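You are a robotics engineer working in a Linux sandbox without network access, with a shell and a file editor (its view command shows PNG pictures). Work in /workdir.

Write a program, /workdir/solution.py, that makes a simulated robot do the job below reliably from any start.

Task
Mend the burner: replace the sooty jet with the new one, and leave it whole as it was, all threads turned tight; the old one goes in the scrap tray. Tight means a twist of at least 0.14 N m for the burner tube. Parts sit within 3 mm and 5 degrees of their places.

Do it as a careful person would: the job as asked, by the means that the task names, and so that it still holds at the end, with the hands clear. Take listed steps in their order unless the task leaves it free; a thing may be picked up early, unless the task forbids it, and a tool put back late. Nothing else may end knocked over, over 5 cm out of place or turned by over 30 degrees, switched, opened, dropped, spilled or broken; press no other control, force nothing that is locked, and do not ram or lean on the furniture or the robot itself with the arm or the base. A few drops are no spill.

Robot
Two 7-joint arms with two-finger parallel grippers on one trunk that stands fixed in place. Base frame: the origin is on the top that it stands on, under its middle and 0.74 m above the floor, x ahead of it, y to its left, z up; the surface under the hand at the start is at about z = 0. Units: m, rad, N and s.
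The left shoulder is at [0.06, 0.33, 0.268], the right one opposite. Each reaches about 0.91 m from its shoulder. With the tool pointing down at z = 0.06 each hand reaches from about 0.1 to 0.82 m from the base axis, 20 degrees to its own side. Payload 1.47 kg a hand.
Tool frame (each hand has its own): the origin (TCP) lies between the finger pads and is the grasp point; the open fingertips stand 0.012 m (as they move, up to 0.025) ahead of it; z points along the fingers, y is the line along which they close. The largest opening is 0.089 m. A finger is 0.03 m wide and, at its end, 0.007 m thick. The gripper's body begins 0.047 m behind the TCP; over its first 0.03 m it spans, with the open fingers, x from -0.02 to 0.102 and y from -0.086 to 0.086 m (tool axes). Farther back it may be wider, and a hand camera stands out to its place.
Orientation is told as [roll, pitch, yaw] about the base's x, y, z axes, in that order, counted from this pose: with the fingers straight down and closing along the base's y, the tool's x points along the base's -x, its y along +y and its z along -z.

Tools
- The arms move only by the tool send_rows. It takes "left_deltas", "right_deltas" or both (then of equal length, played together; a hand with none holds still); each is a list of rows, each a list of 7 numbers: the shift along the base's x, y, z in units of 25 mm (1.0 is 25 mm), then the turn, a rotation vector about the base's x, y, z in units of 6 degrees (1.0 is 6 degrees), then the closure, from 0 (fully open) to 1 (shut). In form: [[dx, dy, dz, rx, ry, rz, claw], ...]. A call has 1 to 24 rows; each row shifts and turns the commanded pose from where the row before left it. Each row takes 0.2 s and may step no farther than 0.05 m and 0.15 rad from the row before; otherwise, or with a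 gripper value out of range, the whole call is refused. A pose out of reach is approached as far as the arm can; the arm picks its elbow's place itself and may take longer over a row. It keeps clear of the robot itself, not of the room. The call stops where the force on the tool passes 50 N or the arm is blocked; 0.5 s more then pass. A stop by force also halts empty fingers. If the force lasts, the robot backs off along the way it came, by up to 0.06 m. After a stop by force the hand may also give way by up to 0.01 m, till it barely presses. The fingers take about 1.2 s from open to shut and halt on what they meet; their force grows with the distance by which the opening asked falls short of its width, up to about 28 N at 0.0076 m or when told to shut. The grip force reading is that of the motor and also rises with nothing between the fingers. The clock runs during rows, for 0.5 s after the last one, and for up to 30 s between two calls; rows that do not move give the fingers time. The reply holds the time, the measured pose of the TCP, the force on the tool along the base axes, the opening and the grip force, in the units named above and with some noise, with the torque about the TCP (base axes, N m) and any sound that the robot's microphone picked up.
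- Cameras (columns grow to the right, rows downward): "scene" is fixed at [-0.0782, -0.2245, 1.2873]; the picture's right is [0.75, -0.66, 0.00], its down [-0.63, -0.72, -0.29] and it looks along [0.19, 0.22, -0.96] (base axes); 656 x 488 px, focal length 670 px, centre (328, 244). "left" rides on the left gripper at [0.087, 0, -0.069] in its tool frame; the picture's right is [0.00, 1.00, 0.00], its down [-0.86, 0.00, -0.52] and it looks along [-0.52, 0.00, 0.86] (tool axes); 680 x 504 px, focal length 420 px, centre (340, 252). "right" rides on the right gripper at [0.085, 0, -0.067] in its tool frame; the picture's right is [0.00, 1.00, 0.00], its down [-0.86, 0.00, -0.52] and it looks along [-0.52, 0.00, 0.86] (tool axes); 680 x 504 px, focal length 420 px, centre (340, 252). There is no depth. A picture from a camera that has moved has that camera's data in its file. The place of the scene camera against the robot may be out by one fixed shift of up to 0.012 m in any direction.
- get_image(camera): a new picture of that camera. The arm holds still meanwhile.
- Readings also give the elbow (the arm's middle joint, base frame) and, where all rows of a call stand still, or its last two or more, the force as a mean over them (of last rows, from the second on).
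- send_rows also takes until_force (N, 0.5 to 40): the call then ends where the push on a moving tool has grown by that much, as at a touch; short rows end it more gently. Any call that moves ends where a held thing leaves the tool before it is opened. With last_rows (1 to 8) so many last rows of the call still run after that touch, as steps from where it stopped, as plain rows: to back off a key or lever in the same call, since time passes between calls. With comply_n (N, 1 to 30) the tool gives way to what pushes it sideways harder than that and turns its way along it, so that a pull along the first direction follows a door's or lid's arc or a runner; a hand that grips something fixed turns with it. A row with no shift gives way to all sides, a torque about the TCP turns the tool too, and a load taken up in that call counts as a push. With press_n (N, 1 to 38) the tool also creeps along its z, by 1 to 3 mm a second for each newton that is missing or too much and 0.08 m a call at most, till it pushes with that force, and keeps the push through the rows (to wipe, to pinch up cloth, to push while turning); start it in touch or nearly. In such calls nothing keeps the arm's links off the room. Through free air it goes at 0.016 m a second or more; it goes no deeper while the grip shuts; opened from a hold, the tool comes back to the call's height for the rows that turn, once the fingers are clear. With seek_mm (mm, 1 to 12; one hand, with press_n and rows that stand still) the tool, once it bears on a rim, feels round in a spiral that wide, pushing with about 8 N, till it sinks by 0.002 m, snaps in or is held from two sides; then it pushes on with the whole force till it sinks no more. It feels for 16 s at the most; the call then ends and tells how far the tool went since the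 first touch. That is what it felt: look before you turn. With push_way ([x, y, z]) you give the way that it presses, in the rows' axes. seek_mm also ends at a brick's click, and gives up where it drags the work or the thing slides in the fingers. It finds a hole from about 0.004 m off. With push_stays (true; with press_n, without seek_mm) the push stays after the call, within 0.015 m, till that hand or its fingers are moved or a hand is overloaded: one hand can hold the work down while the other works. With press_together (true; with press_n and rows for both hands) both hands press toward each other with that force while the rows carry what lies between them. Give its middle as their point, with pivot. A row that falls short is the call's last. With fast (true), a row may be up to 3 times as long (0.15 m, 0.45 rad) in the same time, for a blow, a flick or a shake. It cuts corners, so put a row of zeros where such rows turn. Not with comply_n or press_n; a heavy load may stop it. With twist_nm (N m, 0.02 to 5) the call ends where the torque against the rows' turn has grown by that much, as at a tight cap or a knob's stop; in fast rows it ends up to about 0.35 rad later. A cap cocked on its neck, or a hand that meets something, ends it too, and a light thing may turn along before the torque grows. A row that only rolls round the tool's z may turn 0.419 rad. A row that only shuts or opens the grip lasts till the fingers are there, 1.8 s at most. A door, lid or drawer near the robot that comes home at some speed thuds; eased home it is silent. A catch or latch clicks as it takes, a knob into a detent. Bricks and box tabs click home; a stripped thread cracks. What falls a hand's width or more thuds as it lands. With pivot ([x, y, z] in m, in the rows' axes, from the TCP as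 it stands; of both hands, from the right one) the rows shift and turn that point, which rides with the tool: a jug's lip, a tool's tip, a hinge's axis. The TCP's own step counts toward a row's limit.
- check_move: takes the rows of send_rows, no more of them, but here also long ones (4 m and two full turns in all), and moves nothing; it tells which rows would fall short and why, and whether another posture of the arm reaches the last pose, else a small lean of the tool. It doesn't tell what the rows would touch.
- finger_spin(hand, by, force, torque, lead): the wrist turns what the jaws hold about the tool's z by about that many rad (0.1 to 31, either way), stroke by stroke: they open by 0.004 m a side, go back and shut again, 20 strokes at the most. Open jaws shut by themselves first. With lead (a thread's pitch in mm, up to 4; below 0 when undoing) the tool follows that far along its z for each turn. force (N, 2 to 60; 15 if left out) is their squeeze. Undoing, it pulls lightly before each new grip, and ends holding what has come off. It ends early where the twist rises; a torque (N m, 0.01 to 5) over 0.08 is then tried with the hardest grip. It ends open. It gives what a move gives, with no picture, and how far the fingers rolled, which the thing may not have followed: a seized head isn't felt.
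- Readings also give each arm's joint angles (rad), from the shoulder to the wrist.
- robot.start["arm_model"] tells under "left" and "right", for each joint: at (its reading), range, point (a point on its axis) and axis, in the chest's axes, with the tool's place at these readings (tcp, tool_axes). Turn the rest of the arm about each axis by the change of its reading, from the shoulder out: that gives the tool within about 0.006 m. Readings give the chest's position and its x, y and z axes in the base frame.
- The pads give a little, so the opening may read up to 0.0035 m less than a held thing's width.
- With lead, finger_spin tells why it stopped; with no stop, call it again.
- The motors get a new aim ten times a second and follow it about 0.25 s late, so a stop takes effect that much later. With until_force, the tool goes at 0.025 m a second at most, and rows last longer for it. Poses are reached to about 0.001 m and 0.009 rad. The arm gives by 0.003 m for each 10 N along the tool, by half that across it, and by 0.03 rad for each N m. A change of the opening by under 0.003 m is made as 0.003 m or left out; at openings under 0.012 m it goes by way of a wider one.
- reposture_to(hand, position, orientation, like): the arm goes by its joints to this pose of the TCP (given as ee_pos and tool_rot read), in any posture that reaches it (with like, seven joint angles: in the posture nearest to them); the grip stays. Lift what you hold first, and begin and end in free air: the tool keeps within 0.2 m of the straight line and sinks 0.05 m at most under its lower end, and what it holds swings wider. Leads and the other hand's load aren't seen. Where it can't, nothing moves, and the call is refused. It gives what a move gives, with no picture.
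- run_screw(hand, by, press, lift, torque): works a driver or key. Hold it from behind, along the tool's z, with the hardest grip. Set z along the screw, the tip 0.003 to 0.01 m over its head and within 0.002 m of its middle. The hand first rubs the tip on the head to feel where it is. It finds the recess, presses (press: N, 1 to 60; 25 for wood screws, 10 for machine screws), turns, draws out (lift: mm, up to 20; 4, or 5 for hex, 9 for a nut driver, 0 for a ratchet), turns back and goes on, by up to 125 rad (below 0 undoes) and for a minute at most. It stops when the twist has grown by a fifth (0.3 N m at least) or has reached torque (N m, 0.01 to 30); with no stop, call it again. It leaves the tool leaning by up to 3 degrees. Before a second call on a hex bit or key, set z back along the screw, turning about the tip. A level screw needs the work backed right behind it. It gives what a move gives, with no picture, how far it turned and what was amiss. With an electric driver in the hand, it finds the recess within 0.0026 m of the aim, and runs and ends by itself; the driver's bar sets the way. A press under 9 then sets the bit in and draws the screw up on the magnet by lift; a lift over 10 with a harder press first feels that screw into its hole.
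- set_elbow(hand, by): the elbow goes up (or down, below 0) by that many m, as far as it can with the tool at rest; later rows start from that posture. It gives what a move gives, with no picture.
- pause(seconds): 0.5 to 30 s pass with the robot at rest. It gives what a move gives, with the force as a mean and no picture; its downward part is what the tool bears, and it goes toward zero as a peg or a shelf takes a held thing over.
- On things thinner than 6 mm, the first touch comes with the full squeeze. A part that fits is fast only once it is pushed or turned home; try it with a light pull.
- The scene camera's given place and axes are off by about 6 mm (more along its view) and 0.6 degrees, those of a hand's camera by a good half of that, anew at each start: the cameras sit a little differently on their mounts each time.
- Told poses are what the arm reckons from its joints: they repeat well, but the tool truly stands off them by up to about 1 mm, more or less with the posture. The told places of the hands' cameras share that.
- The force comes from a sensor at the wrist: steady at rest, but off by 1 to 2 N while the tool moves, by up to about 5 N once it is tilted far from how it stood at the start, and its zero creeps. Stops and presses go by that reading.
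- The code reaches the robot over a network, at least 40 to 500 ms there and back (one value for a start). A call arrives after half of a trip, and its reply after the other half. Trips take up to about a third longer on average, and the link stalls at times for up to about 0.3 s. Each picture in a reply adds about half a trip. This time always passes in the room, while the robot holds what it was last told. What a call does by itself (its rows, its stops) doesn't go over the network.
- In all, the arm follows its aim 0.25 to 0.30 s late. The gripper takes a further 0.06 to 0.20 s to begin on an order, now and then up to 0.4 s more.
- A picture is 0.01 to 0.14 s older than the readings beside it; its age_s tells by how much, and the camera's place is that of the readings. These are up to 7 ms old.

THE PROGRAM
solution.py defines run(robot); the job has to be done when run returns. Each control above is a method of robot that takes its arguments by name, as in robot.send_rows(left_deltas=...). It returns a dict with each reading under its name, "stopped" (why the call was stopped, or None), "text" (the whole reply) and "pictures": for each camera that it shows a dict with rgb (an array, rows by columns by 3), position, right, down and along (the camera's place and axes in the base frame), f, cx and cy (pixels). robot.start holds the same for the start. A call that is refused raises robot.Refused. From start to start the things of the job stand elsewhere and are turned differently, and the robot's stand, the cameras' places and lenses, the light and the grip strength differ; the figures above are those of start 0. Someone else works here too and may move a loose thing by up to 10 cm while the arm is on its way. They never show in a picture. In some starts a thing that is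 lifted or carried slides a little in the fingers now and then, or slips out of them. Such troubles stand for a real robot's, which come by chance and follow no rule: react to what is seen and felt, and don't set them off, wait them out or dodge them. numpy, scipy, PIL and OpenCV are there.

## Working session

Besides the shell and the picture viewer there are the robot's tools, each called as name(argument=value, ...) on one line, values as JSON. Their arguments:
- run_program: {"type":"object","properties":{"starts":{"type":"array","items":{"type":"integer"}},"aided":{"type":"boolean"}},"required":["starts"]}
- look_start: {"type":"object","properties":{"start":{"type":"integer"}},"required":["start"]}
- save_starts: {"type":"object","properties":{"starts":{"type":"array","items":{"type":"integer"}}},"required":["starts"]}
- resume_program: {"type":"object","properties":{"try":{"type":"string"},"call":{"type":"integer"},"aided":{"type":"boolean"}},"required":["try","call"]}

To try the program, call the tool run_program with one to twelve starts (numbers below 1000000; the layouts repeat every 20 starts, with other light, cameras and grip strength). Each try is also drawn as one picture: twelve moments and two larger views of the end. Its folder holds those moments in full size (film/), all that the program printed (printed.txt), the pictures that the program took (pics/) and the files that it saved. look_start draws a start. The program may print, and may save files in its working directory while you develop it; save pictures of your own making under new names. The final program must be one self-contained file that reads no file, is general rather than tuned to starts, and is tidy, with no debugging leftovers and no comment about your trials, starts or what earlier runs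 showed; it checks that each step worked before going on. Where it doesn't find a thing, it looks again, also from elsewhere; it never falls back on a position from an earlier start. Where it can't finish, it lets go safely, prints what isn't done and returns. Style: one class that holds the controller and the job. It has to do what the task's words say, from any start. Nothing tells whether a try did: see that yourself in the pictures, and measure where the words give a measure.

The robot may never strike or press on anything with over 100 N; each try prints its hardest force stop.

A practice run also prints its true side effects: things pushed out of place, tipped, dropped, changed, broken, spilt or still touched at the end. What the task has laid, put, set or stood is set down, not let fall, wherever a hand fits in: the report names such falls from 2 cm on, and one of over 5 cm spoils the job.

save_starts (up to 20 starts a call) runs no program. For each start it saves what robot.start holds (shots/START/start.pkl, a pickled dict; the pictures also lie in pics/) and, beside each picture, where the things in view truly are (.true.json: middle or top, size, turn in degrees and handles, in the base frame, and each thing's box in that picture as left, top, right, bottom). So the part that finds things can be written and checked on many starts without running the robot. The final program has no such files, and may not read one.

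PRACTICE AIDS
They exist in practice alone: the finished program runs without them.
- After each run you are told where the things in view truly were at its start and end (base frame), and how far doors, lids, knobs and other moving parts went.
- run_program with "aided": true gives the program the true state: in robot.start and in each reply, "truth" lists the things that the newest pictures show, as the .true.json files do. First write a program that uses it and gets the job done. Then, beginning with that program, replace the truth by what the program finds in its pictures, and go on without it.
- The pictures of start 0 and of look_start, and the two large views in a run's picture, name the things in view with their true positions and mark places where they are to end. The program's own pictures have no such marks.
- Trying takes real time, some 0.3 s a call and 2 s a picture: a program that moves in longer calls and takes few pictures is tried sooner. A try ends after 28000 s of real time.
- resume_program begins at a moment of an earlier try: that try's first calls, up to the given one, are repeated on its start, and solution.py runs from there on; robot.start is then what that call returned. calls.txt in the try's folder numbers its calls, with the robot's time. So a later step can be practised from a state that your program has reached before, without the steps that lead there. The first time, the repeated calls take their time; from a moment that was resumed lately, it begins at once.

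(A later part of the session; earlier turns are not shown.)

```bash
cd /workdir; sed -n 331,740p src/e_job.py
```

```text
            turns = (-10, 0, 10) if name == "tray" or lies(pose) else (0,)
            pose, quality = match(views, name, [pose + [0, 0, 0, turn, 0] for turn in turns], span)
        self.note("confirm", name, pose, quality, views)
        if quality < LEAST_QUALITY[name] * (0.6 if self.aim["right"][4] < -30 else 1):
            raise Setback(f"the {name} is not where it was", name)
        if name == "shield" and pose[4] == 90:
            pose[3] = vane_bearing(views, pose)
        self.parts[name] = pose

    def check_grip(self, view):
        """See how the held part sits in the fingers now."""
        pose = self.measured("right")[0]
        axes = hand_axes(pose)
        slides = np.array([[x, 0, z] for x in np.arange(-0.010, 0.0101, 0.001) for z in np.arange(-0.003, 0.0161, 0.001)])
        pieces = placed(self.held, carried(pose, self.grip))
        _, unmoved = best_shift([view], pieces, slides[np.linalg.norm(slides, axis=1) < 0.0015] @ axes.T)
        shift, share = best_shift([view], pieces, slides @ axes.T)
        start = self.grip + ([shift @ axes[:, 0], shift @ axes[:, 2], 0, 0] if share > 1.15 * unmoved else 0)
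        grip, quality = fit([view], lambda values: placed(self.held, carried(pose, values)), start, [5e-4, 5e-4, 1, 0])
        self.note("grip", self.held, carried(pose, grip), quality, [view], before=carried(pose, self.grip))
        if quality > 0.25:
            self.grip = grip

    def height_in_seat(self, name, views):
        """How far above its seat in the burner the pictures show a part; infinite if it is not there."""
        pose = seated(name, self.parts["burner"])
        views = self.unhidden(views, "burner", pose)
        shift, _ = best_shift(views, placed(name, pose), np.arange(-0.003, 0.012, 0.0005)[:, None] * UP)
        found, quality = fit(views, lambda values: placed(name, values), pose + [*shift, 0, 0],
                             [0.0005, 0.0005, 0.002, 0, 0], (3, 2))
        self.note("seat", name, found, quality, views)
        return found[2] - pose[2] if quality > LEAST_QUALITY[name] else np.inf

    def find(self, name):
        """Search for a part that is not where it was thought to be."""
        if name in self.fitted:
            self.fitted.remove(name)
            self.parts[name] = seated(name, self.parts["burner"])
        last = self.parts.pop(name, None) if name in SEAT else self.parts[name]
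        on_top = len(self.fitted) == PARTS_BENEATH.get(name)
        if on_top and last is not None and apart(last, self.parts["burner"]) < 0.06 and self.find_on_burner(name):
            return
        for strictness in (1.35, 1.15, 1.0):
            if any(self.recognise(name, rough, strictness) for rough in self.likely_poses(name, self.look_over_table())):
                return
        if on_top and self.find_on_burner(name):
            return
        if name not in SEAT:
            self.parts[name] = last
        raise Setback(f"the {name} was not found", name)

    def find_on_burner(self, name):
        """Whether a part has fallen into its seat, or has come to rest on the burner."""
        self.parts[name] = raised(seated(name, self.parts["burner"]), 0.01)
        views = self.look_at(name, self.parts[name])
        del self.parts[name]
        burner, quality = match_burner(views, self.parts["burner"], name, 0.01)
        if quality > LEAST_QUALITY["burner"]:
            self.parts["burner"] = burner
        if self.height_in_seat(name, views) < (0.0025 if name == "shield" else 0.009):
            self.fitted.append(name)
            return True
        pose, quality = match(views, name, askew_poses(name, self.parts["burner"]), 0.005)
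        self.note("askew", name, pose, quality, views)
        if quality > LEAST_QUALITY[name] + 0.1:
            self.parts[name] = foot_down(views, name, pose) if lies(pose) else pose
        return name in self.parts

    def recognise(self, name, rough, strictness=1.0):
        """Whether a close look shows the part near the rough pose; if so, its pose is noted."""
        self.parts[name] = rough
        views = self.unhidden(self.look_at(name, rough), name, rough)
        if name == "burner":
            pose, quality = match_burner(views, rough, self.fitted[-1] if self.fitted else None, 0.01)
        else:
            floor = TRAY_FLOOR if name != "tray" and self.in_tray(rough) else 0.0
            pose, quality = match_at_rest(views, self.grey, name, rough, floor, 0.008)
        self.note("find", name, pose, quality, views)
        found = quality > strictness * LEAST_QUALITY[name]
        if found:
            self.parts[name] = foot_down(views, name, pose) if name in SEAT else pose
        elif name in SEAT:
            del self.parts[name]
        return found

    def in_tray(self, pose):
        return "tray" in self.parts and np.abs((pose - self.parts["tray"])[:3] @ part_axes(self.parts["tray"])).max() < 0.038

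    def coloured_places(self, name, views, height):
        radius = min(1.5 * RADIUS[name], 0.042)
        if name == "new jet":
            brass = [1.2 * (piece - pose[:3]) + pose[:3] for other, pose in self.everything().items()
                     if other in ("burner", "tube") for piece in placed(other, pose)]
            views = [blocked(view, brass) for view in views]
        score = blob_map(views, [colour_mask(view, self.grey, name) for view in views], height, radius)
        if self.heights is not None:
            score *= self.heights < 0.06
        self.note("peaks", name, [(p, score[tuple(np.round((p - ROOM_CORNER)[:2] / CELL).astype(int))]) for p in peaks(score, 4, 0.1)])
        return peaks(score, 3, max(0.15, 0.7 * score.max()))

    def likely_poses(self, name, views):
        """Rough poses at which the part may be, the best first."""
        if name == "new jet":
            return [rest_poses(name, place)[0] for place in self.coloured_places(name, views, 0.006)]
        if name == "burner":
            found = [match_burner(views, standing(name, place), self.fitted[-1] if self.fitted else None, 0.03)
                     for place in self.coloured_places(name, views, 0.04)]
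        else:
            if name == "tray":
                starts = [(place, 0.0, 0.012) for place in self.coloured_places(name, views, 0.01)]
            else:
                starts = [(place, 0.0, HALF_LENGTH[name]) for place in self.new_things(views, RADIUS[name])]
                starts.append((self.parts["tray"], TRAY_FLOOR, 0.032))
            found = [match(self.unhidden(views, name, place), name, rest_poses(name, place, floor), span)
                     for place, floor, span in starts]
        self.note("likely", name, found)
        return [pose for pose, _ in sorted(found, key=lambda entry: -entry[1])[:3]]

    def new_things(self, views, radius):
        """Places where something unknown, of about this radius or more, stands on what was bare table."""
        new = (carve_heights(views, self.grey) > 0) & ~ndimage.binary_dilation(self.heights > 0)
        new &= ~footprints(self.everything()) & ~BY_THE_TRUNK & ~BY_THE_RIGHT_ARM
        labels, count = ndimage.label(ndimage.binary_dilation(new, iterations=2))
        islands = sorted((GROUND[new & (labels == label)] for label in range(1, count + 1)), key=len, reverse=True)
        return [island.mean(0) for island in islands[:6] if len(island) > (radius / CELL) ** 2]

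    # -- Handling -------------------------------------------------------------------------------

    def choose_grasp(self, name, ways, hand, least, ignore=()):
        """The hand's pose in the best of the ways to grip a part (see grasp_pose), if any is possible."""
        part = self.everything()[name]
        costs = [0.7 * index * lies(part) + 3 * abs(way[1]) + 40 * any(way[3:]) for index, way in enumerate(ways)]
        return self.choose(hand, [grasp_pose(name, part, *way) for way in ways],
                           [opening_for(name, part, way[0]) for way in ways], HANDLING[name]["depth"] + 0.022,
                           self.own(name) + ignore, costs, least)

    def pick(self, name, ways, hand="right", least=0.002):
        """Grip a part in the best of the ways; False if none of them is possible."""
        part, hover = self.everything()[name], HANDLING[name]["depth"] + 0.022
        grasp = self.choose_grasp(name, ways, hand, least)
        if grasp is None:
            return False
        self.opening[hand] = opening_for(name, part, grasp[3])
        self.travel(hand, raised(grasp, hover))
        if hand == "right":
            self.confirm(name, [self.look()])
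            now = self.everything()[name]
            turn = wrap(now[3] - part[3]) if lies(part) else 0.0
            offset = Rotation.from_euler("z", turn, degrees=True).apply(grasp[:3] - part[:3])
            grasp = np.array([*(now[:3] + offset), grasp[3] + turn, grasp[4]])
            part = now
        self.close_on(name, part, grasp, hand)
        return True

    def close_on(self, name, part, grasp, hand="right"):
        """Go down round a part and shut the fingers on it."""
        self.move(hand, raised(grasp, HANDLING[name]["depth"] + 0.008))
        left = self.feel(hand, grasp, step=0.005)
        if left > 0.003:
            raise Setback(f"the fingers met something on the way down to the {name}", self.own(name)[0])
        if left > 0:
            self.move(hand, raised(self.aim[hand], 0.001))
        self.unloaded = self.state[f"{hand}_wrist_force"][2]
        self.set_opening(hand, 0.0)
        self.grip = grip_of(name, self.measured(hand)[0], part)
        if not self.grips(hand, name):
            self.release(hand, name)
            raise Setback(f"the fingers missed the {name}", self.own(name)[0])
        self.held, self.holder = name, hand

    def set_down(self, placements):
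        """Set the held part down in the best of the (spot, yaw, tilt) ways, and let go of it."""
        name, hand = self.held, self.holder
        poses = [self.resting(*placement) for placement in placements]
        lift = HANDLING[name]["depth"] + 0.022
        goal = self.choose(hand, poses, self.open_for(name), lift, costs=8.0 * np.arange(len(poses)))
        if goal is None:
            raise Setback(f"there is no room to set the {name} down")
        self.travel(hand, raised(goal, 0.025))
        if self.feel(hand, raised(goal, -0.02), force=2.5, step=0.003) == 0:
            raise Setback(f"the {name} did not meet the table")
        self.parts[name] = settled(name, carried(self.aim[hand], self.grip))
        self.release(hand, name)
        self.move(hand, raised(self.aim[hand], lift))
        if hand == "right":
            self.confirm(name, [self.look()], span=0.014)

    def resting(self, spot, yaw, tilt):
        """The hand's pose in which the held part, or else a fingertip, just touches the table at the spot."""
        pose = holding(self.grip, spot, yaw, tilt)
        tips = np.vstack(finger_pieces(2 * RADIUS[self.held])) @ hand_axes(pose).T + pose[:3]
        return raised(pose, -np.vstack([*placed(self.held, carried(pose, self.grip)), tips])[:, 2].min())

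    def take_to_stand(self, name):
        """Grip a part such that the right hand can hold it upright, first laying it anew if need be."""
        for _ in range(4):
            if not self.held:
                self.pick(name, self.ways_to_stand(name))
            if self.held and self.holder == "right" and 38 < self.grip[2] < 110:
                return
            self.lay_anew(name)
        raise Setback(f"the {name} cannot be taken", name)

    def ways_to_stand(self, name):
        """The ways to grip a loose part such that it can be held upright."""
        heading, pitch = self.parts[name][3:]
        if pitch > 45:
            return [(yaw, 0) for yaw in YAWS]
        return [(heading, tilt, HANDLING[name]["toward top"]) for tilt in (45, 55) if pitch > -45]

    def ways_to_lift(self, name):
        """The ways to grip a loose part if it need not be stood up, the best first."""
        part = self.parts[name]
        if not lies(part):
            return [(yaw, tilt) for tilt in (0, 15, -15) for yaw in YAWS]
        tilts, shifts = (0, -15, 15, 30, 45, -30), (0, 0.008, -0.008, 0.024, -0.024, 0.036, -0.036)
        along = [(part[3] + turn, tilt, shift) for shift in shifts for tilt in tilts for turn in (0, 180)
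                 if abs(shift) < HALF_LENGTH[name]]
        across = [(part[3] + turn, tilt, 0) for tilt in tilts for turn in (90, -90) if "jet" in name]
        return [(*way, aside) for way in along + across for aside in (0, 1, -1)]

    def lay_anew(self, name):
        """Lay a part where, and pointing as, the slanted right hand can take it."""
        pitch = self.parts[name][4]
        ways = self.ways_to_lift(name) if pitch > -45 else [(yaw, -30) for yaw in YAWS]
        least = -0.004 - 0.002 * self.setbacks  # the map errs on the safe side, and the hand feels its way down
        if not self.held and not self.pick(name, ways, least=least):
            self.park("right")
            if not self.pick(name, ways, "left", least=least):
                self.keep_way_free(name)
                for other in ("shield", "tube")[:2 - PARTS_BENEATH[name]]:
                    self.clear_away(other)
                raise Setback(f"neither hand gets at the {name}", name)
        hand = self.holder
        if hand == "left":
            self.park("left")
        self.set_down([self.place_to_lay(min(wrap(self.grip[2] - 90 * (pitch > 45), 180), 55))])
        if hand == "left":
            self.park("left")
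            self.confirm(name, self.look_at(name, self.parts[name], 1), span=0.014)

    def place_to_lay(self, tilt):
        """A (spot, yaw, tilt) at which to lay the held part for the slanted right hand, or else for the upright one."""
        name, hand = self.held, self.holder
        placements = [(spot, yaw, tilt) for spot in self.free_spots(HALF_LENGTH[name] + 0.008, 90) for yaw in YAWS]
        poses = [unwound(hand, self.resting(*placement)) for placement in placements]
        parts = [settled(name, carried(pose, self.grip)) for pose in poses]
        for slant, shift, least in ((45, HANDLING[name]["toward top"], 0.005), (0, 0.0, 0.014)):
            grasps = [unwound("right", grasp_pose(name, part, part[3], slant * lies(part), shift)) for part in parts]
            costs = [0.3 * index + 3 * max(abs(grasp[3] - neutral_yaw("right", grasp)) - 80, 0)
                     for index, grasp in enumerate(grasps)]
            for index in self.rank("right", grasps, HANDLING[name]["opening"], costs=costs, least=least)[:120]:
                if (self.choose(hand, [poses[index]], self.open_for(name), 0.08, least=0.007) is not None
                        and self.reaches("right", HANDLING[name]["opening"], grasps[index])):
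                    return placements[index]
        raise Setback(f"there is no room to lay the {name} anew")

    def stand_aside(self):
        """Stand the held part on a free spot near the burner, turning it as little as may be."""
        yaws = self.aim["right"][3] + np.array([0, 25, -25, 50, -50, 90, -90, 135, -135, 180])
        spots = self.free_spots(RADIUS[self.held], 16, [self.kept_free])
        self.set_down([(spot, yaw, self.grip[2] - 90) for spot in spots for yaw in yaws])

    def clear_away(self, name):
        """See to it that a part that has come off the burner is out of the way."""
        if not self.held and distance_to_part(self.kept_free, name, self.parts[name]) < 0.003:
            self.take_to_stand(name)
        if self.held:
            self.stand_aside()

    def let_go(self):
        """Lower the held part until it rests on something, and open the hand."""
        hand, name = self.holder, self.held
        lowest = np.vstack(placed(name, carried(self.aim[hand], self.grip)))[:, 2].min()
        self.feel(hand, raised(self.aim[hand], -lowest - 0.002))
        if name not in self.fitted:
            self.parts[name] = carried(self.aim[hand], self.grip)
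        self.release(hand, name)
        self.move(hand, raised(self.aim[hand], HANDLING[name]["depth"] + 0.022))

    def withdraw_left(self):
        """Open the left hand, back it off along its fingers and park it."""
        if self.held and self.holder == "left":
            self.let_go()
        if self.aim["left"][4] < -35:
            self.set_opening("left", FULL_OPENING)
            self.sync("left")
            back = max(0.15 - self.aim["left"][2], 0) / -self.aim_axes["left"][2, 2]
            self.move("left", self.aim["left"] - [*(back * self.aim_axes["left"][:, 2]), 0, 0])
        if apart(self.aim["left"], PARKED["left"]) > 0.02:
            self.back_out("left")
            self.park("left")

    def take_from_above(self, name):
        """Grip a standing shield or tube with an upright hand, standing it up first if it has fallen."""
        while not self.held or abs(self.grip[2] - 90) > 15:
            if self.held:
                self.stand_aside()
            self.take_to_stand(name)

    def line_up(self, yaws, hover):
        """Hold the part upright over its seat in the burner; returns the hand's pose at the seat."""
        name = self.held

        def seat(yaw):
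            return holding(self.grip, seated(name, self.parts["burner"]), yaw, self.grip[2] - 90)

        goal = self.choose("right", [seat(yaw) for yaw in yaws], HANDLING[name]["opening"], hover,
                           self.own("burner"), least=-0.005)
        if goal is None:
            raise Setback(f"the {name} cannot be brought over the burner")
        self.travel("right", raised(goal, hover))
        view, before = self.look(), self.parts["burner"]
        self.check_grip(view)
        view["load"] = placed(name, carried(self.aim["right"], self.grip))
        self.confirm("burner", [view])
        if abs(goal[4]) > 20:  # a camera that looks nearly level tells distance poorly
            self.parts["burner"][:3] -= (self.parts["burner"] - before)[:3] @ toward(goal[3]) * toward(goal[3])
        self.move("right", raised(seat(goal[3]), hover))
        return seat(goal[3])

    def regroup(self):
        """Bring the right hand to an easy pose beside the burner, from which other ways are open."""
        place = self.parts["burner"][:3] + [-0.03, -0.1, 0.24]
        self.travel("right", np.array([*place, neutral_yaw("right", place), 0]))

    def park(self, hand):
        self.travel(hand, np.array(PARKED[hand], float))

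    def straighten(self, hand):
        """Bring an arm whose wrist has turned over back to its usual posture, high above the table."""
        joints, start = np.degrees(self.state[f"{hand}_joint angles"]), self.aim[hand]
        if joints[5] > 0 and abs(joints[4]) < 50:
            return
        place = (in_the_open(start)[:2] + PARKED[hand][:2]) / 2
        yaw = start[3] + neutral_yaw(hand, place) - neutral_yaw(hand, start)
        self.follow(hand, self.route(hand, np.array([*place, 0.35, yaw, start[4]]), self.opening[hand]))
        if self.aim[hand][2] > 0.27:
            self.state = self.robot.reposture_to(hand=hand, position=PARKED[hand][:3], like=PARKED_JOINTS[hand],
                                                 orientation=[0, 0, float(np.radians(wrap(PARKED[hand][3])))])
            self.sync(hand)

    # -- The steps of the job -------------------------------------------------------------------

    def survey(self):
        """Find the burner, true up the camera, map the table, and find the tray and the new jet."""
        self.room = self.heights = None
        self.opening["right"] = FULL_OPENING
        for hand in SHOULDERS:
            self.move(hand, raised(self.aim[hand], max(0.34 - self.aim[hand][2], 0)))
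        self.park("left")
        views = self.look_over_table()
        self.grey, mount = table_colour(views), mount_from_fingertips(views)
        for view in views:
            correct_view(view, mount)
        found = [calibrate(views, place, mount) for place in self.coloured_places("burner", views, 0.04)]
        burner, mount, quality = max(found, key=lambda entry: entry[2], default=(None, None, 0))
        self.note("survey", "burner", burner, quality, views)
        if quality < LEAST_QUALITY["burner"]:
            raise Setback("the burner was not found")
        self.parts = {"burner": burner}
        self.map_table(views, mount)
        close = self.look_at("burner", raised(burner, 0.05))
        views += close
        self.parts["burner"], mount, quality = calibrate(views, burner, mount)
        self.note("calibrated", "burner", self.parts["burner"], quality, views)
        if quality < LEAST_QUALITY["burner"]:
            raise Setback("the burner has moved")
        self.map_table(views, mount)
        self.vanes = vane_bearing(close, seated("shield", self.parts["burner"]))
        for name in ("tray", "new jet"):
            poses = self.likely_poses(name, views)
            if not poses:
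                raise Setback(f"the {name} was not found")
            self.parts[name] = poses[0]
        self.map_table(views, mount)

    def map_table(self, views, mount):
        """Work out how far each point over the table is from anything but the parts of the job."""
        self.mount = mount
        for view in views:
            correct_view(view, mount)
        self.heights = carve_heights(views, self.grey)
        erase_parts(self.heights, self.parts)
        add_robot_stand(self.heights)
        solid = self.heights[..., None] > CELL * np.arange(LEVELS + 12)
        solid[:, np.flatnonzero((self.heights == 0).any(0))[-1]:] = False
        self.room = np.where(solid, CELL / 2 - ndimage.distance_transform_edt(solid, CELL),
                             ndimage.distance_transform_edt(~solid, CELL) - CELL / 2)

    def keep_free(self, pose, opening):
        """Note that a hand will have to be low at this pose later on, so that nothing is left there."""
        points = hand_points(opening) @ hand_axes(pose).T + pose[:3]
        self.kept_free = np.vstack([self.kept_free, points[points[:, 2] < 0.115]])

    def keep_way_free(self, name):
        """Keep room for the best way to take a loose part."""
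        for hand, ways, least in (("right", self.ways_to_stand(name), 0.002), ("right", self.ways_to_lift(name), -0.006),
                                  ("left", self.ways_to_lift(name), -0.006)):
            grasp = self.choose_grasp(name, ways, hand, least, ("shield", "tube"))
            if grasp is not None:
                self.keep_free(grasp, opening_for(name, self.parts[name], grasp[3]))
                return

    def look_at_new_jet(self):
        """See how the new jet lies, and keep room for all that the hands will have to do low over the table."""
        if not self.recognise("new jet", self.parts["new jet"]):
            self.find("new jet")
        burner = self.parts["burner"]
        self.kept_free = np.vstack(placed("burner", burner))
```

```bash
cd /workdir; sed -n 741,1110p src/e_job.py; cat dev/hook.py
```

```text
        self.keep_way_free("new jet")
        inserting = [holding([-0.008, 0.024], seated("new jet", burner), yaw, -45) for yaw in (95, 115, 135)]
        self.keep_free(max(inserting, key=lambda pose: self.clearance([pose], 0.028, self.own("burner"))), 0.028)
        self.keep_free(np.array([*self.parts["tray"][:2], 0.04, 90, 0]), 0.028)
        self.keep_free(self.holding_down(self.holding_sides()[0]), FULL_OPENING)

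    def holding_down(self, side, short=0.0):
        """The left hand's pose round the burner's body, coming from that side, or this far short of it."""
        middle = self.parts["burner"][:3] + 0.008 * toward(side) + 0.002 * UP
        return unwound("left", holding([0.015, 0.017 + short], middle, side + 180, -42))

    def holding_sides(self):
        """The sides from which the left hand may come, the best first: clear, and with its arm not folded up."""
        def cost(side):
            pose = self.holding_down(side)
            room = self.clearance([pose], FULL_OPENING, self.own("burner"), hand="left")
            folded = max(0.21 - apart(pose[:3] - 0.247 * hand_axes(pose)[:, 2], SHOULDERS["left"]), 0)
            return abs(side - 85) + 5000 * (max(0.012 - room, 0) + folded) + 20 * self.setbacks * self.chance.random()

        return sorted(range(55, 126, 10), key=cost)

    def take_off_shield(self):
        if "shield" in self.fitted:
            if not self.pick("shield", [(yaw, 0) for yaw in YAWS]):
                raise Setback("the hand does not get at the shield")
            self.fitted.remove("shield")
        self.clear_away("shield")

    def roll_range(self):
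        """The least and greatest yaw between which the hand can turn over the tube."""
        grasp = grasp_pose("tube", seated("tube", self.parts["burner"]), 0, 0)
        yaws = neutral_yaw("right", grasp) + np.arange(-132, 133, 12)
        clear = [self.clearance([grasp + [0, 0, 0, yaw, 0]], HANDLING["tube"]["opening"], self.own("burner")) > 0.004
                 for yaw in yaws]
        labels, count = ndimage.label(clear)
        if not count:
            raise Setback("the hand does not get at the tube")
        return yaws[labels == np.bincount(labels)[1:].argmax() + 1][[0, -1]]

    def regrip_tube(self, yaw):
        """Take a new grip on the tube in the burner, at the start of a stroke."""
        self.release("right", "tube")
        self.roll(yaw - self.aim["right"][3])
        self.confirm("burner", [self.look()], span=0.004)
        self.move("right", grasp_pose("tube", seated("tube", self.parts["burner"]), yaw, 0))
        self.unloaded = self.state["right_wrist_force"][2]
        self.set_opening("right", 0.0)
        self.held = "tube"

    def loosen(self, yaw):
        """Turn the tube anticlockwise to this yaw; where it is stiff, press hard enough to keep the burner still."""
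        for _ in range(12):
            if self.aim["right"][3] > yaw - 3 or self.roll(yaw - self.aim["right"][3], press_n=10, comply_n=2, twist_nm=0.3):
                return
            self.roll(min(yaw + 5 - self.aim["right"][3], 25), rate=5, press_n=20, comply_n=2)

    def lifts_free(self):
        """Whether the tube comes up alone, by what the wrist bears more than with an empty hand."""
        start = self.aim["right"]
        for height in (0.006, 0.016):
            self.follow("right", [raised(start, height)], step=0.003)
            self.state = self.robot.pause(seconds=0.5)
            self.note("weight", None, None, self.unloaded - self.state["right_wrist_force"][2])
            if self.unloaded - self.state["right_wrist_force"][2] > 5.5:
                self.follow("right", [start], step=0.002)
                return False
        return True

    def take_off_tube(self):
        if "tube" in self.fitted:
            low, high = self.roll_range()
            if self.held:
                self.regrip_tube(low)
            elif not self.pick("tube", [(low, 0)]):
                raise Setback("the hand does not get at the tube")
            for _ in range(int(2 * THREAD_TURN / (high - low + 1)) + 2):
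                self.press(10)
                before = self.aim["right"][3]
                self.loosen(high)
                self.screwed_on -= self.aim["right"][3] - before
                self.press(1)
                if self.screwed_on < -30 and self.lifts_free():
                    break
                self.regrip_tube(low)
            else:
                raise Setback("the tube does not come off")
            self.grip = grip_of("tube", self.aim["right"], raised(seated("tube", self.parts["burner"]), 0.020))
            self.fitted.remove("tube")
        self.clear_away("tube")

    def get_over_old_jet(self):
        """Bring the right hand over the jet; returns the side from which the left one is to come, and the grip."""
        name = "old jet"
        for side in self.holding_sides():
            grasps = [grasp_pose(name, seated(name, self.parts["burner"]), side + turn, -12) for turn in (0, 15, 30)]
            grasp = self.choose("right", grasps, HANDLING[name]["opening"], 0.08, self.own(name), least=-0.005)
            if grasp is not None:
                self.travel("right", raised(grasp, 0.08))
                if self.reaches("left", FULL_OPENING, self.holding_down(side, 0.16), self.holding_down(side)):
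                    return side, grasp
        raise Setback("the hands do not get at the old jet")

    def pull_old_jet(self):
        """Draw the jet out of its socket while the left hand holds the burner down."""
        name = "old jet"
        self.opening.update(right=HANDLING[name]["opening"], left=FULL_OPENING)
        side, grasp = self.get_over_old_jet()
        self.travel("left", self.holding_down(side, 0.16))
        self.move("left", self.holding_down(side, 0.07))
        self.confirm("burner", [self.look()])
        self.move("left", self.holding_down(side, 0.045))
        if self.feel("left", self.holding_down(side), force=4, step=0.005) > 0.004:
            raise Setback("the left hand met something on its way to the burner", "burner")
        self.set_opening("left", 0.0)
        if not 0.070 < self.state["left_opening"] < 0.083:
            raise Setback("the left hand missed the burner", "burner")
        self.move("right", raised(grasp, 0.04))
        self.confirm("burner", [self.look()], span=0.005)
        jet = seated(name, self.parts["burner"])
        self.close_on(name, jet, grasp_pose(name, jet, *grasp[3:]))
        self.move("right", raised(self.aim["right"], 0.03), step=0.004)
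        self.fitted.remove(name)
        self.withdraw_left()
        self.confirm("burner", [self.look()])

    def scrap_old_jet(self):
        name = "old jet"
        if name in self.fitted:
            if self.held:
                self.release("right", name)
            self.pull_old_jet()
        elif not self.held:
            if self.in_tray(self.parts[name]):
                return
            if not self.pick(name, self.ways_to_lift(name)):
                self.lay_anew(name)
                raise Setback("the old jet had to be laid anew")

        tray = self.parts["tray"]
        poses = [raised(self.resting(tray, yaw, tilt), TRAY_FLOOR) for tilt in (0, -12, 15, -24, 30, 45) for yaw in YAWS]
        goal = self.choose("right", poses, self.open_for(name), 0.04, ("tray",), [3 * abs(pose[4]) for pose in poses])
        if goal is None:
            raise Setback("the hand does not get at the tray")
        self.travel("right", raised(goal, 0.04))
        self.confirm("tray", [self.look()], span=0.012)
        goal[:2] += (self.parts["tray"] - tray)[:2]
        self.move("right", raised(goal, 0.02))
        self.feel("right", raised(goal, -0.012), force=2.5, step=0.003)
        self.release("right", name)
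        self.move("right", raised(self.aim["right"], 0.06))
        self.parts[name], quality = match_at_rest([self.look()], self.grey, name, self.parts["tray"], TRAY_FLOOR, 0.03)
        self.note("in tray", name, self.parts[name], quality)
        if quality < LEAST_QUALITY[name] or not self.in_tray(self.parts[name]):
            raise Setback("the old jet is not seen in the tray", name)

    def peck(self, seat, force):
        """Press the held jet down toward this pose of the hand; returns by how much its foot ends off that."""
        foot = (carried(seat, self.grip)[:3] - HALF_LENGTH[self.held] * UP - seat[:3]) @ hand_axes(seat)
        above, here = raised(seat, 0.015), self.aim["right"]
        self.move("right", raised(here, max(above[2] - here[2], 0)), above, step=0.005)
        self.feel("right", seat, step=0.002)
        self.press(force, 1.4)
        self.press(1)
        off = self.aim["right"][:3] - seat[:3] + (self.aim_axes["right"] - hand_axes(seat)) @ foot
        self.note("depth", None, None, 1000 * off[2])
        return off

    def find_socket(self, seat):
        """Feel the rim with the held jet, then peck about; tells whether the jet is in so deep that it will stay."""
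        def beside(far, way):
            return seat + [*(far * toward(seat[3] + way)), 0, 0]

        rim = self.peck(beside(0.0065, 90), 3)[2]
        for far, way in SEARCH_PATTERN if 0.007 < rim < 0.0135 else ():
            aim = beside(far, way)
            for force, enough in ((10, 0.0044), (12, 0.0042), (13, 0.0040)):
                off = self.peck(aim, force)
                if rim - off[2] > enough:
                    return rim - off[2] < 0.007 and np.hypot(*off[:2]) < 0.004
                if rim - off[2] < 0.0014:
                    break
                aim[:2] += off[:2]
        return False

    def start_new_jet(self):
        """Stand the new jet in the mouth of the socket."""
        name = "new jet"
        self.take_to_stand(name)
        if not self.find_socket(self.line_up(range(0, 360, 15), hover=0.026)):
            self.move("right", raised(self.aim["right"], 0.03), step=0.005)
            self.lay_anew(name)
            raise Setback("the new jet did not find its socket", "burner")
        self.release("right", name)
        self.move("right", raised(self.aim["right"], 0.04))
        del self.parts[name]
        self.fitted.append(name)

    def fit_new_jet(self):
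        """Press the jet home, with the pads across the way in which the arm gives, so that it stays straight."""
        name = "new jet"
        if name not in self.fitted:
            self.start_new_jet()
        hover, opening = 0.045, HANDLING[name]["opening"]
        jet, turns = seated(name, self.parts["burner"]), np.arange(-165, 166, 15)
        grasp = self.choose("right", [grasp_pose(name, jet, neutral_yaw("right", jet) + turn, 0) for turn in turns],
                            opening, hover, self.own(name), costs=12.0 * abs(abs(turns) - 90))
        if grasp is None:
            raise Setback("the hand does not get at the new jet")
        self.opening["right"] = opening
        self.travel("right", raised(grasp, hover))
        height = self.seen_height(name)
        if height > 0.011:
            height = self.felt_height(name)
            self.set_opening("right", opening)
        jet = raised(seated(name, self.parts["burner"]), height)
        self.close_on(name, jet, grasp_pose(name, jet, grasp[3], 0))
        for force in (13, 17, 22, 28):
            self.press(force, 1.6)
            if "snap" in self.state["text"]:
                break
        self.press(1)
        self.release("right", name)
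        self.move("right", raised(grasp, hover))
        self.confirm("burner", [self.look()])
        if self.felt_height(name) > 0.002:
            raise Setback("the new jet is not home")

    def felt_height(self, name):
        """How far above its seat a jet stands, by a touch of the shut fingers on its top."""
        top = SEAT[name] + HALF_LENGTH[name] + fingertip_reach(0)
        touch = np.array([*self.parts["burner"][:2], top, *self.aim["right"][3:]])
        self.set_opening("right", 0.0)
        self.move("right", raised(touch, 0.016))
        self.feel("right", raised(touch, -0.005), force=2.5, step=0.002)
        height = self.aim["right"][2] - top
        self.note("felt", None, None, height * 1000)
        self.move("right", raised(touch, 0.025))
        if not -0.003 < height < 0.011:
            raise Setback(f"the {name} does not stand in its socket", name)
        return height

    def seen_height(self, name):
        """How far above its seat a picture from where the hand is shows a part."""
        view = self.look()
        self.confirm("burner", [view])
        return self.height_in_seat(name, [view])

    def screw_on_tube(self):
        low, high = self.roll_range()
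        if "tube" not in self.fitted:
            self.take_from_above("tube")
            seat = self.line_up(np.arange(high, low, -45), hover=0.050)
            self.move("right", raised(seat, 0.03))
            self.feel("right", seat, step=0.003)
            self.press(10)
            if self.aim["right"][2] - seat[2] > 0.008:
                self.press(10, seek_mm=4)
            del self.parts["tube"]
            self.fitted.append("tube")
            self.screwed_on = 0.0
        elif not self.held and not self.pick("tube", [(high, 0)]):
            raise Setback("the hand does not get at the tube")
        self.press(10)
        for _ in range(int(3 * THREAD_TURN / (high - low + 1)) + 24):
            before, easy = self.aim["right"][3], THREAD_TURN - 110 - self.screwed_on
            if before - low < 5:
                self.press(1, 0.6)
                self.regrip_tube(high)
                self.press(10)
                continue
            angle, rate = (easy, 18) if easy > 20 else (110, 5)
            free = self.roll(-min(angle, before - low), rate, press_n=10, comply_n=2, twist_nm=0.08)
            tight = not free and self.tighten(low - 25)
            self.screwed_on = min(self.screwed_on + before - self.aim["right"][3], THREAD_TURN)
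            if tight:
                break
        self.press(1)
        self.release("right", "tube")
        self.move("right", raised(self.aim["right"], 0.05))
        if not tight or self.seen_height("tube") > 0.0028 or self.screwed_on < THREAD_TURN - 400:
            self.take_off_tube()
            raise Setback("the tube did not go home on its thread")

    def tighten(self, limit):
        """Turn on in small steps while reading the twist; tells whether the tube is tight."""
        torques = [0.0]
        while len(torques) < 14 and self.aim["right"][3] > limit:
            self.roll(-3, press_n=10, comply_n=2)
            torques.append(self.state["right_ft_torque"][2])
            if torques[-1] >= TIGHT_TORQUE and torques[-2] >= 0.15:
                self.note("torques", torques)
                return True
        self.note("torques", torques)
        return len(torques) == 14 and min(torques[-4:]) >= 0.18

    def put_shield_back(self):
        name = "shield"
        if name in self.fitted:
            return
        self.take_from_above(name)
        yaw = self.aim["right"][3] + wrap(self.vanes - self.parts[name][3], 120)
        seat = self.line_up([yaw, yaw + 120, yaw - 120], hover=0.105)
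        self.move("right", raised(seat, 0.098))
        self.feel("right", raised(seat, -0.004), step=0.005)
        self.press(4)
        if self.aim["right"][2] - seat[2] > 0.003:
            self.press(8, seek_mm=5)
        self.press(1)
        self.release("right", name)
        self.move("right", raised(self.aim["right"], 0.07))
        del self.parts[name]
        self.fitted.append(name)
        if self.seen_height(name) > 0.0025:
            raise Setback("the shield is not home", name)

    # -- The job --------------------------------------------------------------------------------

    def attempt(self, step, part):
        """Do a step with a part; after a setback, find again what is missing and take the step up where it stands."""
        missing = []
        for self.setbacks in range(TRIES):
            try:
                if self.setbacks:
                    self.withdraw_left()
                    self.back_out("right")
                if self.parts and self.held not in self.fitted:
                    for hand in SHOULDERS:
                        self.straighten(hand)
                    if self.setbacks and not missing:
                        self.regroup()
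                while missing:
                    self.find(missing[-1])
                    missing.pop()
                if self.held not in (None, part):
                    self.stand_aside()
                step()
                return True
            except (Setback, self.robot.Refused) as setback:
                print(f"Setback: {setback}.")
                missing += [name for name in getattr(setback, "parts", ()) if name not in missing]
        return False

    def leave(self):
        """Put down what is still held, and take both hands away."""
        moves = [self.withdraw_left,
                 lambda: self.back_out("right"),
                 lambda: self.held and self.held not in self.fitted and self.stand_aside(),
                 lambda: self.held and self.let_go(),
                 lambda: self.move("right", raised(self.aim["right"], 0.33 - self.aim["right"][2]))]
        for move in moves:
            with contextlib.suppress(Setback, self.robot.Refused):
                move()

    def run(self):
        steps = [("look over the table", self.survey, None),
                 ("see how the new jet lies", self.look_at_new_jet, None),
                 ("take the wind shield off", self.take_off_shield, "shield"),
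                 ("unscrew the burner tube", self.take_off_tube, "tube"),
                 ("put the sooty jet in the scrap tray", self.scrap_old_jet, "old jet"),
                 ("fit the new jet", self.fit_new_jet, "new jet"),
                 ("screw the burner tube on tight", self.screw_on_tube, "tube"),
                 ("put the wind shield back", self.put_shield_back, "shield")]
        while steps and self.attempt(*steps[0][1:]):
            steps.pop(0)
        self.leave()
        print("Not done: " + "; ".join(step[0] for step in steps) + "." if steps else "The burner is mended.")


def run(robot):
    BurnerRepair(robot).run()


# ---- development hook
import pickle, time, traceback
np.set_printoptions(suppress=True, precision=1, linewidth=200)
TN = {"shield": "wind shield", "tube": "burner tube", "old jet": "sooty jet", "new jet": "new jet", "burner": "bench burner", "tray": "scrap tray"}
class Tap:
    def __init__(s, r): s.r = r; s.start = r.start; s.Refused = r.Refused; s.truth = {}; s.log = []; s.pics = []; s.t = 0; s.n = 0; s.job = None
    def __getattr__(s, n):
        def f(**k):
            o = getattr(s.r, n)(**k); s.t = o.get('time_s', s.t); s.n += 1
            for t in o.get('truth', []):
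                if 'centre' in t: s.truth[t['name']] = t
            if n == 'get_image':
                c = dict(o['pictures']['right']); c['rgb'] = cv2.imencode('.png', c['rgb'])[1]; j = s.job
                s.pics.append(dict(cam=c, truth=o.get('truth', []), pos=j.measured('right')[0][:3], rot=j.measured('right')[1], opening=j.state['right_opening'], mount=j.mount.copy(), held=j.held, grip=j.grip, fitted=list(j.fitted), parts=dict(j.parts), t=s.t))
                s.say(f'pic {len(s.pics)-1}')
            elif n == 'check_move':
                if 'every row' not in o['text']: s.say('check: ' + o['text'][:150])
            else:
                h = 'left' if 'left_deltas' in k or k.get('hand') == 'left' else 'right'; x = [l for l in o['text'].split('\n') if not l.startswith(('left_', 'right_', 'time_s', 'chest', 'right joints', 'left joints'))]
                s.say(f"{h[0]} n{len(k.get(h+'_deltas',[]))} {({a:b for a,b in k.items() if 'deltas' not in a and a!='push_way'}) or ''} p={np.array(o[h+'_ee_pos'])*1000} r={np.degrees(o[h+'_tool_rot'])} F={o[h+'_wrist_force']} Tz={o[h+'_ft_torque'][2]} op={o[h+'_opening']*1000:.1f} q={np.round(np.degrees(o[h+'_joint angles'])).astype(int)} el={o[h+'_elbow'][2]*1000:.0f} " + ' | '.join(x)[:160])
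            return o
        return f
    def say(s, x): s.log.append(f'{s.t:6.1f} {x}')
class Dev(BurnerRepair):
    def err(s, name, pose):
        t = s.robot.truth.get(TN.get(name))
        if t is None or pose is None: return ''
        return f"err {(pose[:3]-t['centre'])*1000} y{t['yaw']:.0f} t{t['tilt']}"
    def note(s, what, name=None, pose=None, q=0, views=None, before=None):
        K = [1e3,1e3,1e3,1,1]
        if what == 'torques': s.robot.say(f'# torques {name}'); return
        if what == 'ends': s.robot.say(f'# ends {name} ' + ' '.join(f'{p*K} {e:.2f};' for p, e in zip(pose, q))); return
        if what == 'peaks': s.robot.say(f'# peaks {name} ' + ' '.join(f'{np.round(p[:2]*1000)} {e:.2f};' for p, e in pose)); return
        if what == 'likely': s.robot.say(f'# likely {name} ' + ' '.join(f'{np.round(p*K)} {e:.2f};' for p, e in pose)); return
        s.robot.say(f"# {what} {name} {None if pose is None else pose*K} q={q:.2f} {s.err(name,pose)}" + ('' if before is None else f' BEFORE {s.err(name,before)}'))
    def attempt(s, step, part):
        global RESUME
        if RESUME:
            if step.__name__ != RESUME[1]: return True
            d = pickle.load(open(f'/workdir/runs/{RESUME[0]}/state_{RESUME[1]}.pkl', 'rb')); s.robot.n = d.pop('n'); s.__dict__.update(d); RESUME = None
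            if d['room'] is not None: s.room = d['room'].astype(float)
        s.robot.say(f'## {step.__name__} call {s.robot.n}')
        d = {k: v for k, v in s.__dict__.items() if k != 'robot'}; d['state'] = {k: v for k, v in s.state.items() if k != 'pictures'}
        if s.room is not None: d['room'] = s.room.astype(np.float16)
        pickle.dump({**d, 'n': s.robot.n}, open(f'state_{step.__name__}.pkl', 'wb'))
        if step.__name__ == STOP: raise KeyboardInterrupt
        def wrapped():
            try: return step()
            except Setback as e: s.robot.say(f'#! {e}'); raise
        return super().attempt(wrapped, part)
    def travel(s, hand, goal):
        s.loose = CHAOS and s.held and s.holder == hand and s.held not in s.fitted and s.drops.count(s.held) < DROPS and RNG.random() < CHAOS
        try: return super().travel(hand, goal)
        finally: s.loose = False
    loose, drops = False, []
    def clear_away(s, name):
        if CHAOS and not s.held and lies(s.parts[name]): s.take_to_stand(name)
        super().clear_away(name)
    def send(s, hand, rows, **o):
        if s.loose and len(rows) > 3:
            k = RNG.integers(1, len(rows)); s.loose = False; s.drops = s.drops + [s.held]; s.robot.say(f'#! CHAOS drops {s.held}'); print('chaos', s.held)
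            w = 1 - min(s.state[hand + '_opening'] + 0.012, FULL_OPENING) / FULL_OPENING
            rows = rows[:k] + [r[:6] + [w] for r in rows[k:k + 3]] + [[0] * 6 + [w]] * max(0, k + 3 - len(rows))
            s.robot.send_rows(**{hand + '_deltas': rows[:24]}, **o); s.sync(hand); rows, o = [s.row(hand)], {}
            ran = super().send(hand, rows); s.sync(hand); return False
        return super().send(hand, rows, **o)
    def find(s, name, *a):
        try: return super().find(name, *a)
        except Setback as e: s.robot.say(f'#! {e}'); raise
STOP = RESUME = None; CHAOS = 0; DROPS = 1; RNG = np.random.default_rng()
def run(robot):
    tap = Tap(robot); job = tap.job = Dev(tap)
    try: job.run()
    except KeyboardInterrupt: pass
    except Exception: print(traceback.format_exc()[-900:])
    print('t', tap.t)
    open('log.txt', 'w').write('\n'.join(tap.log) + '\n')
    pickle.dump(dict(pics=tap.pics, heights=job.heights, grey=job.grey, parts=job.parts, kept=job.kept_free), open('data.pkl', 'wb'))
```

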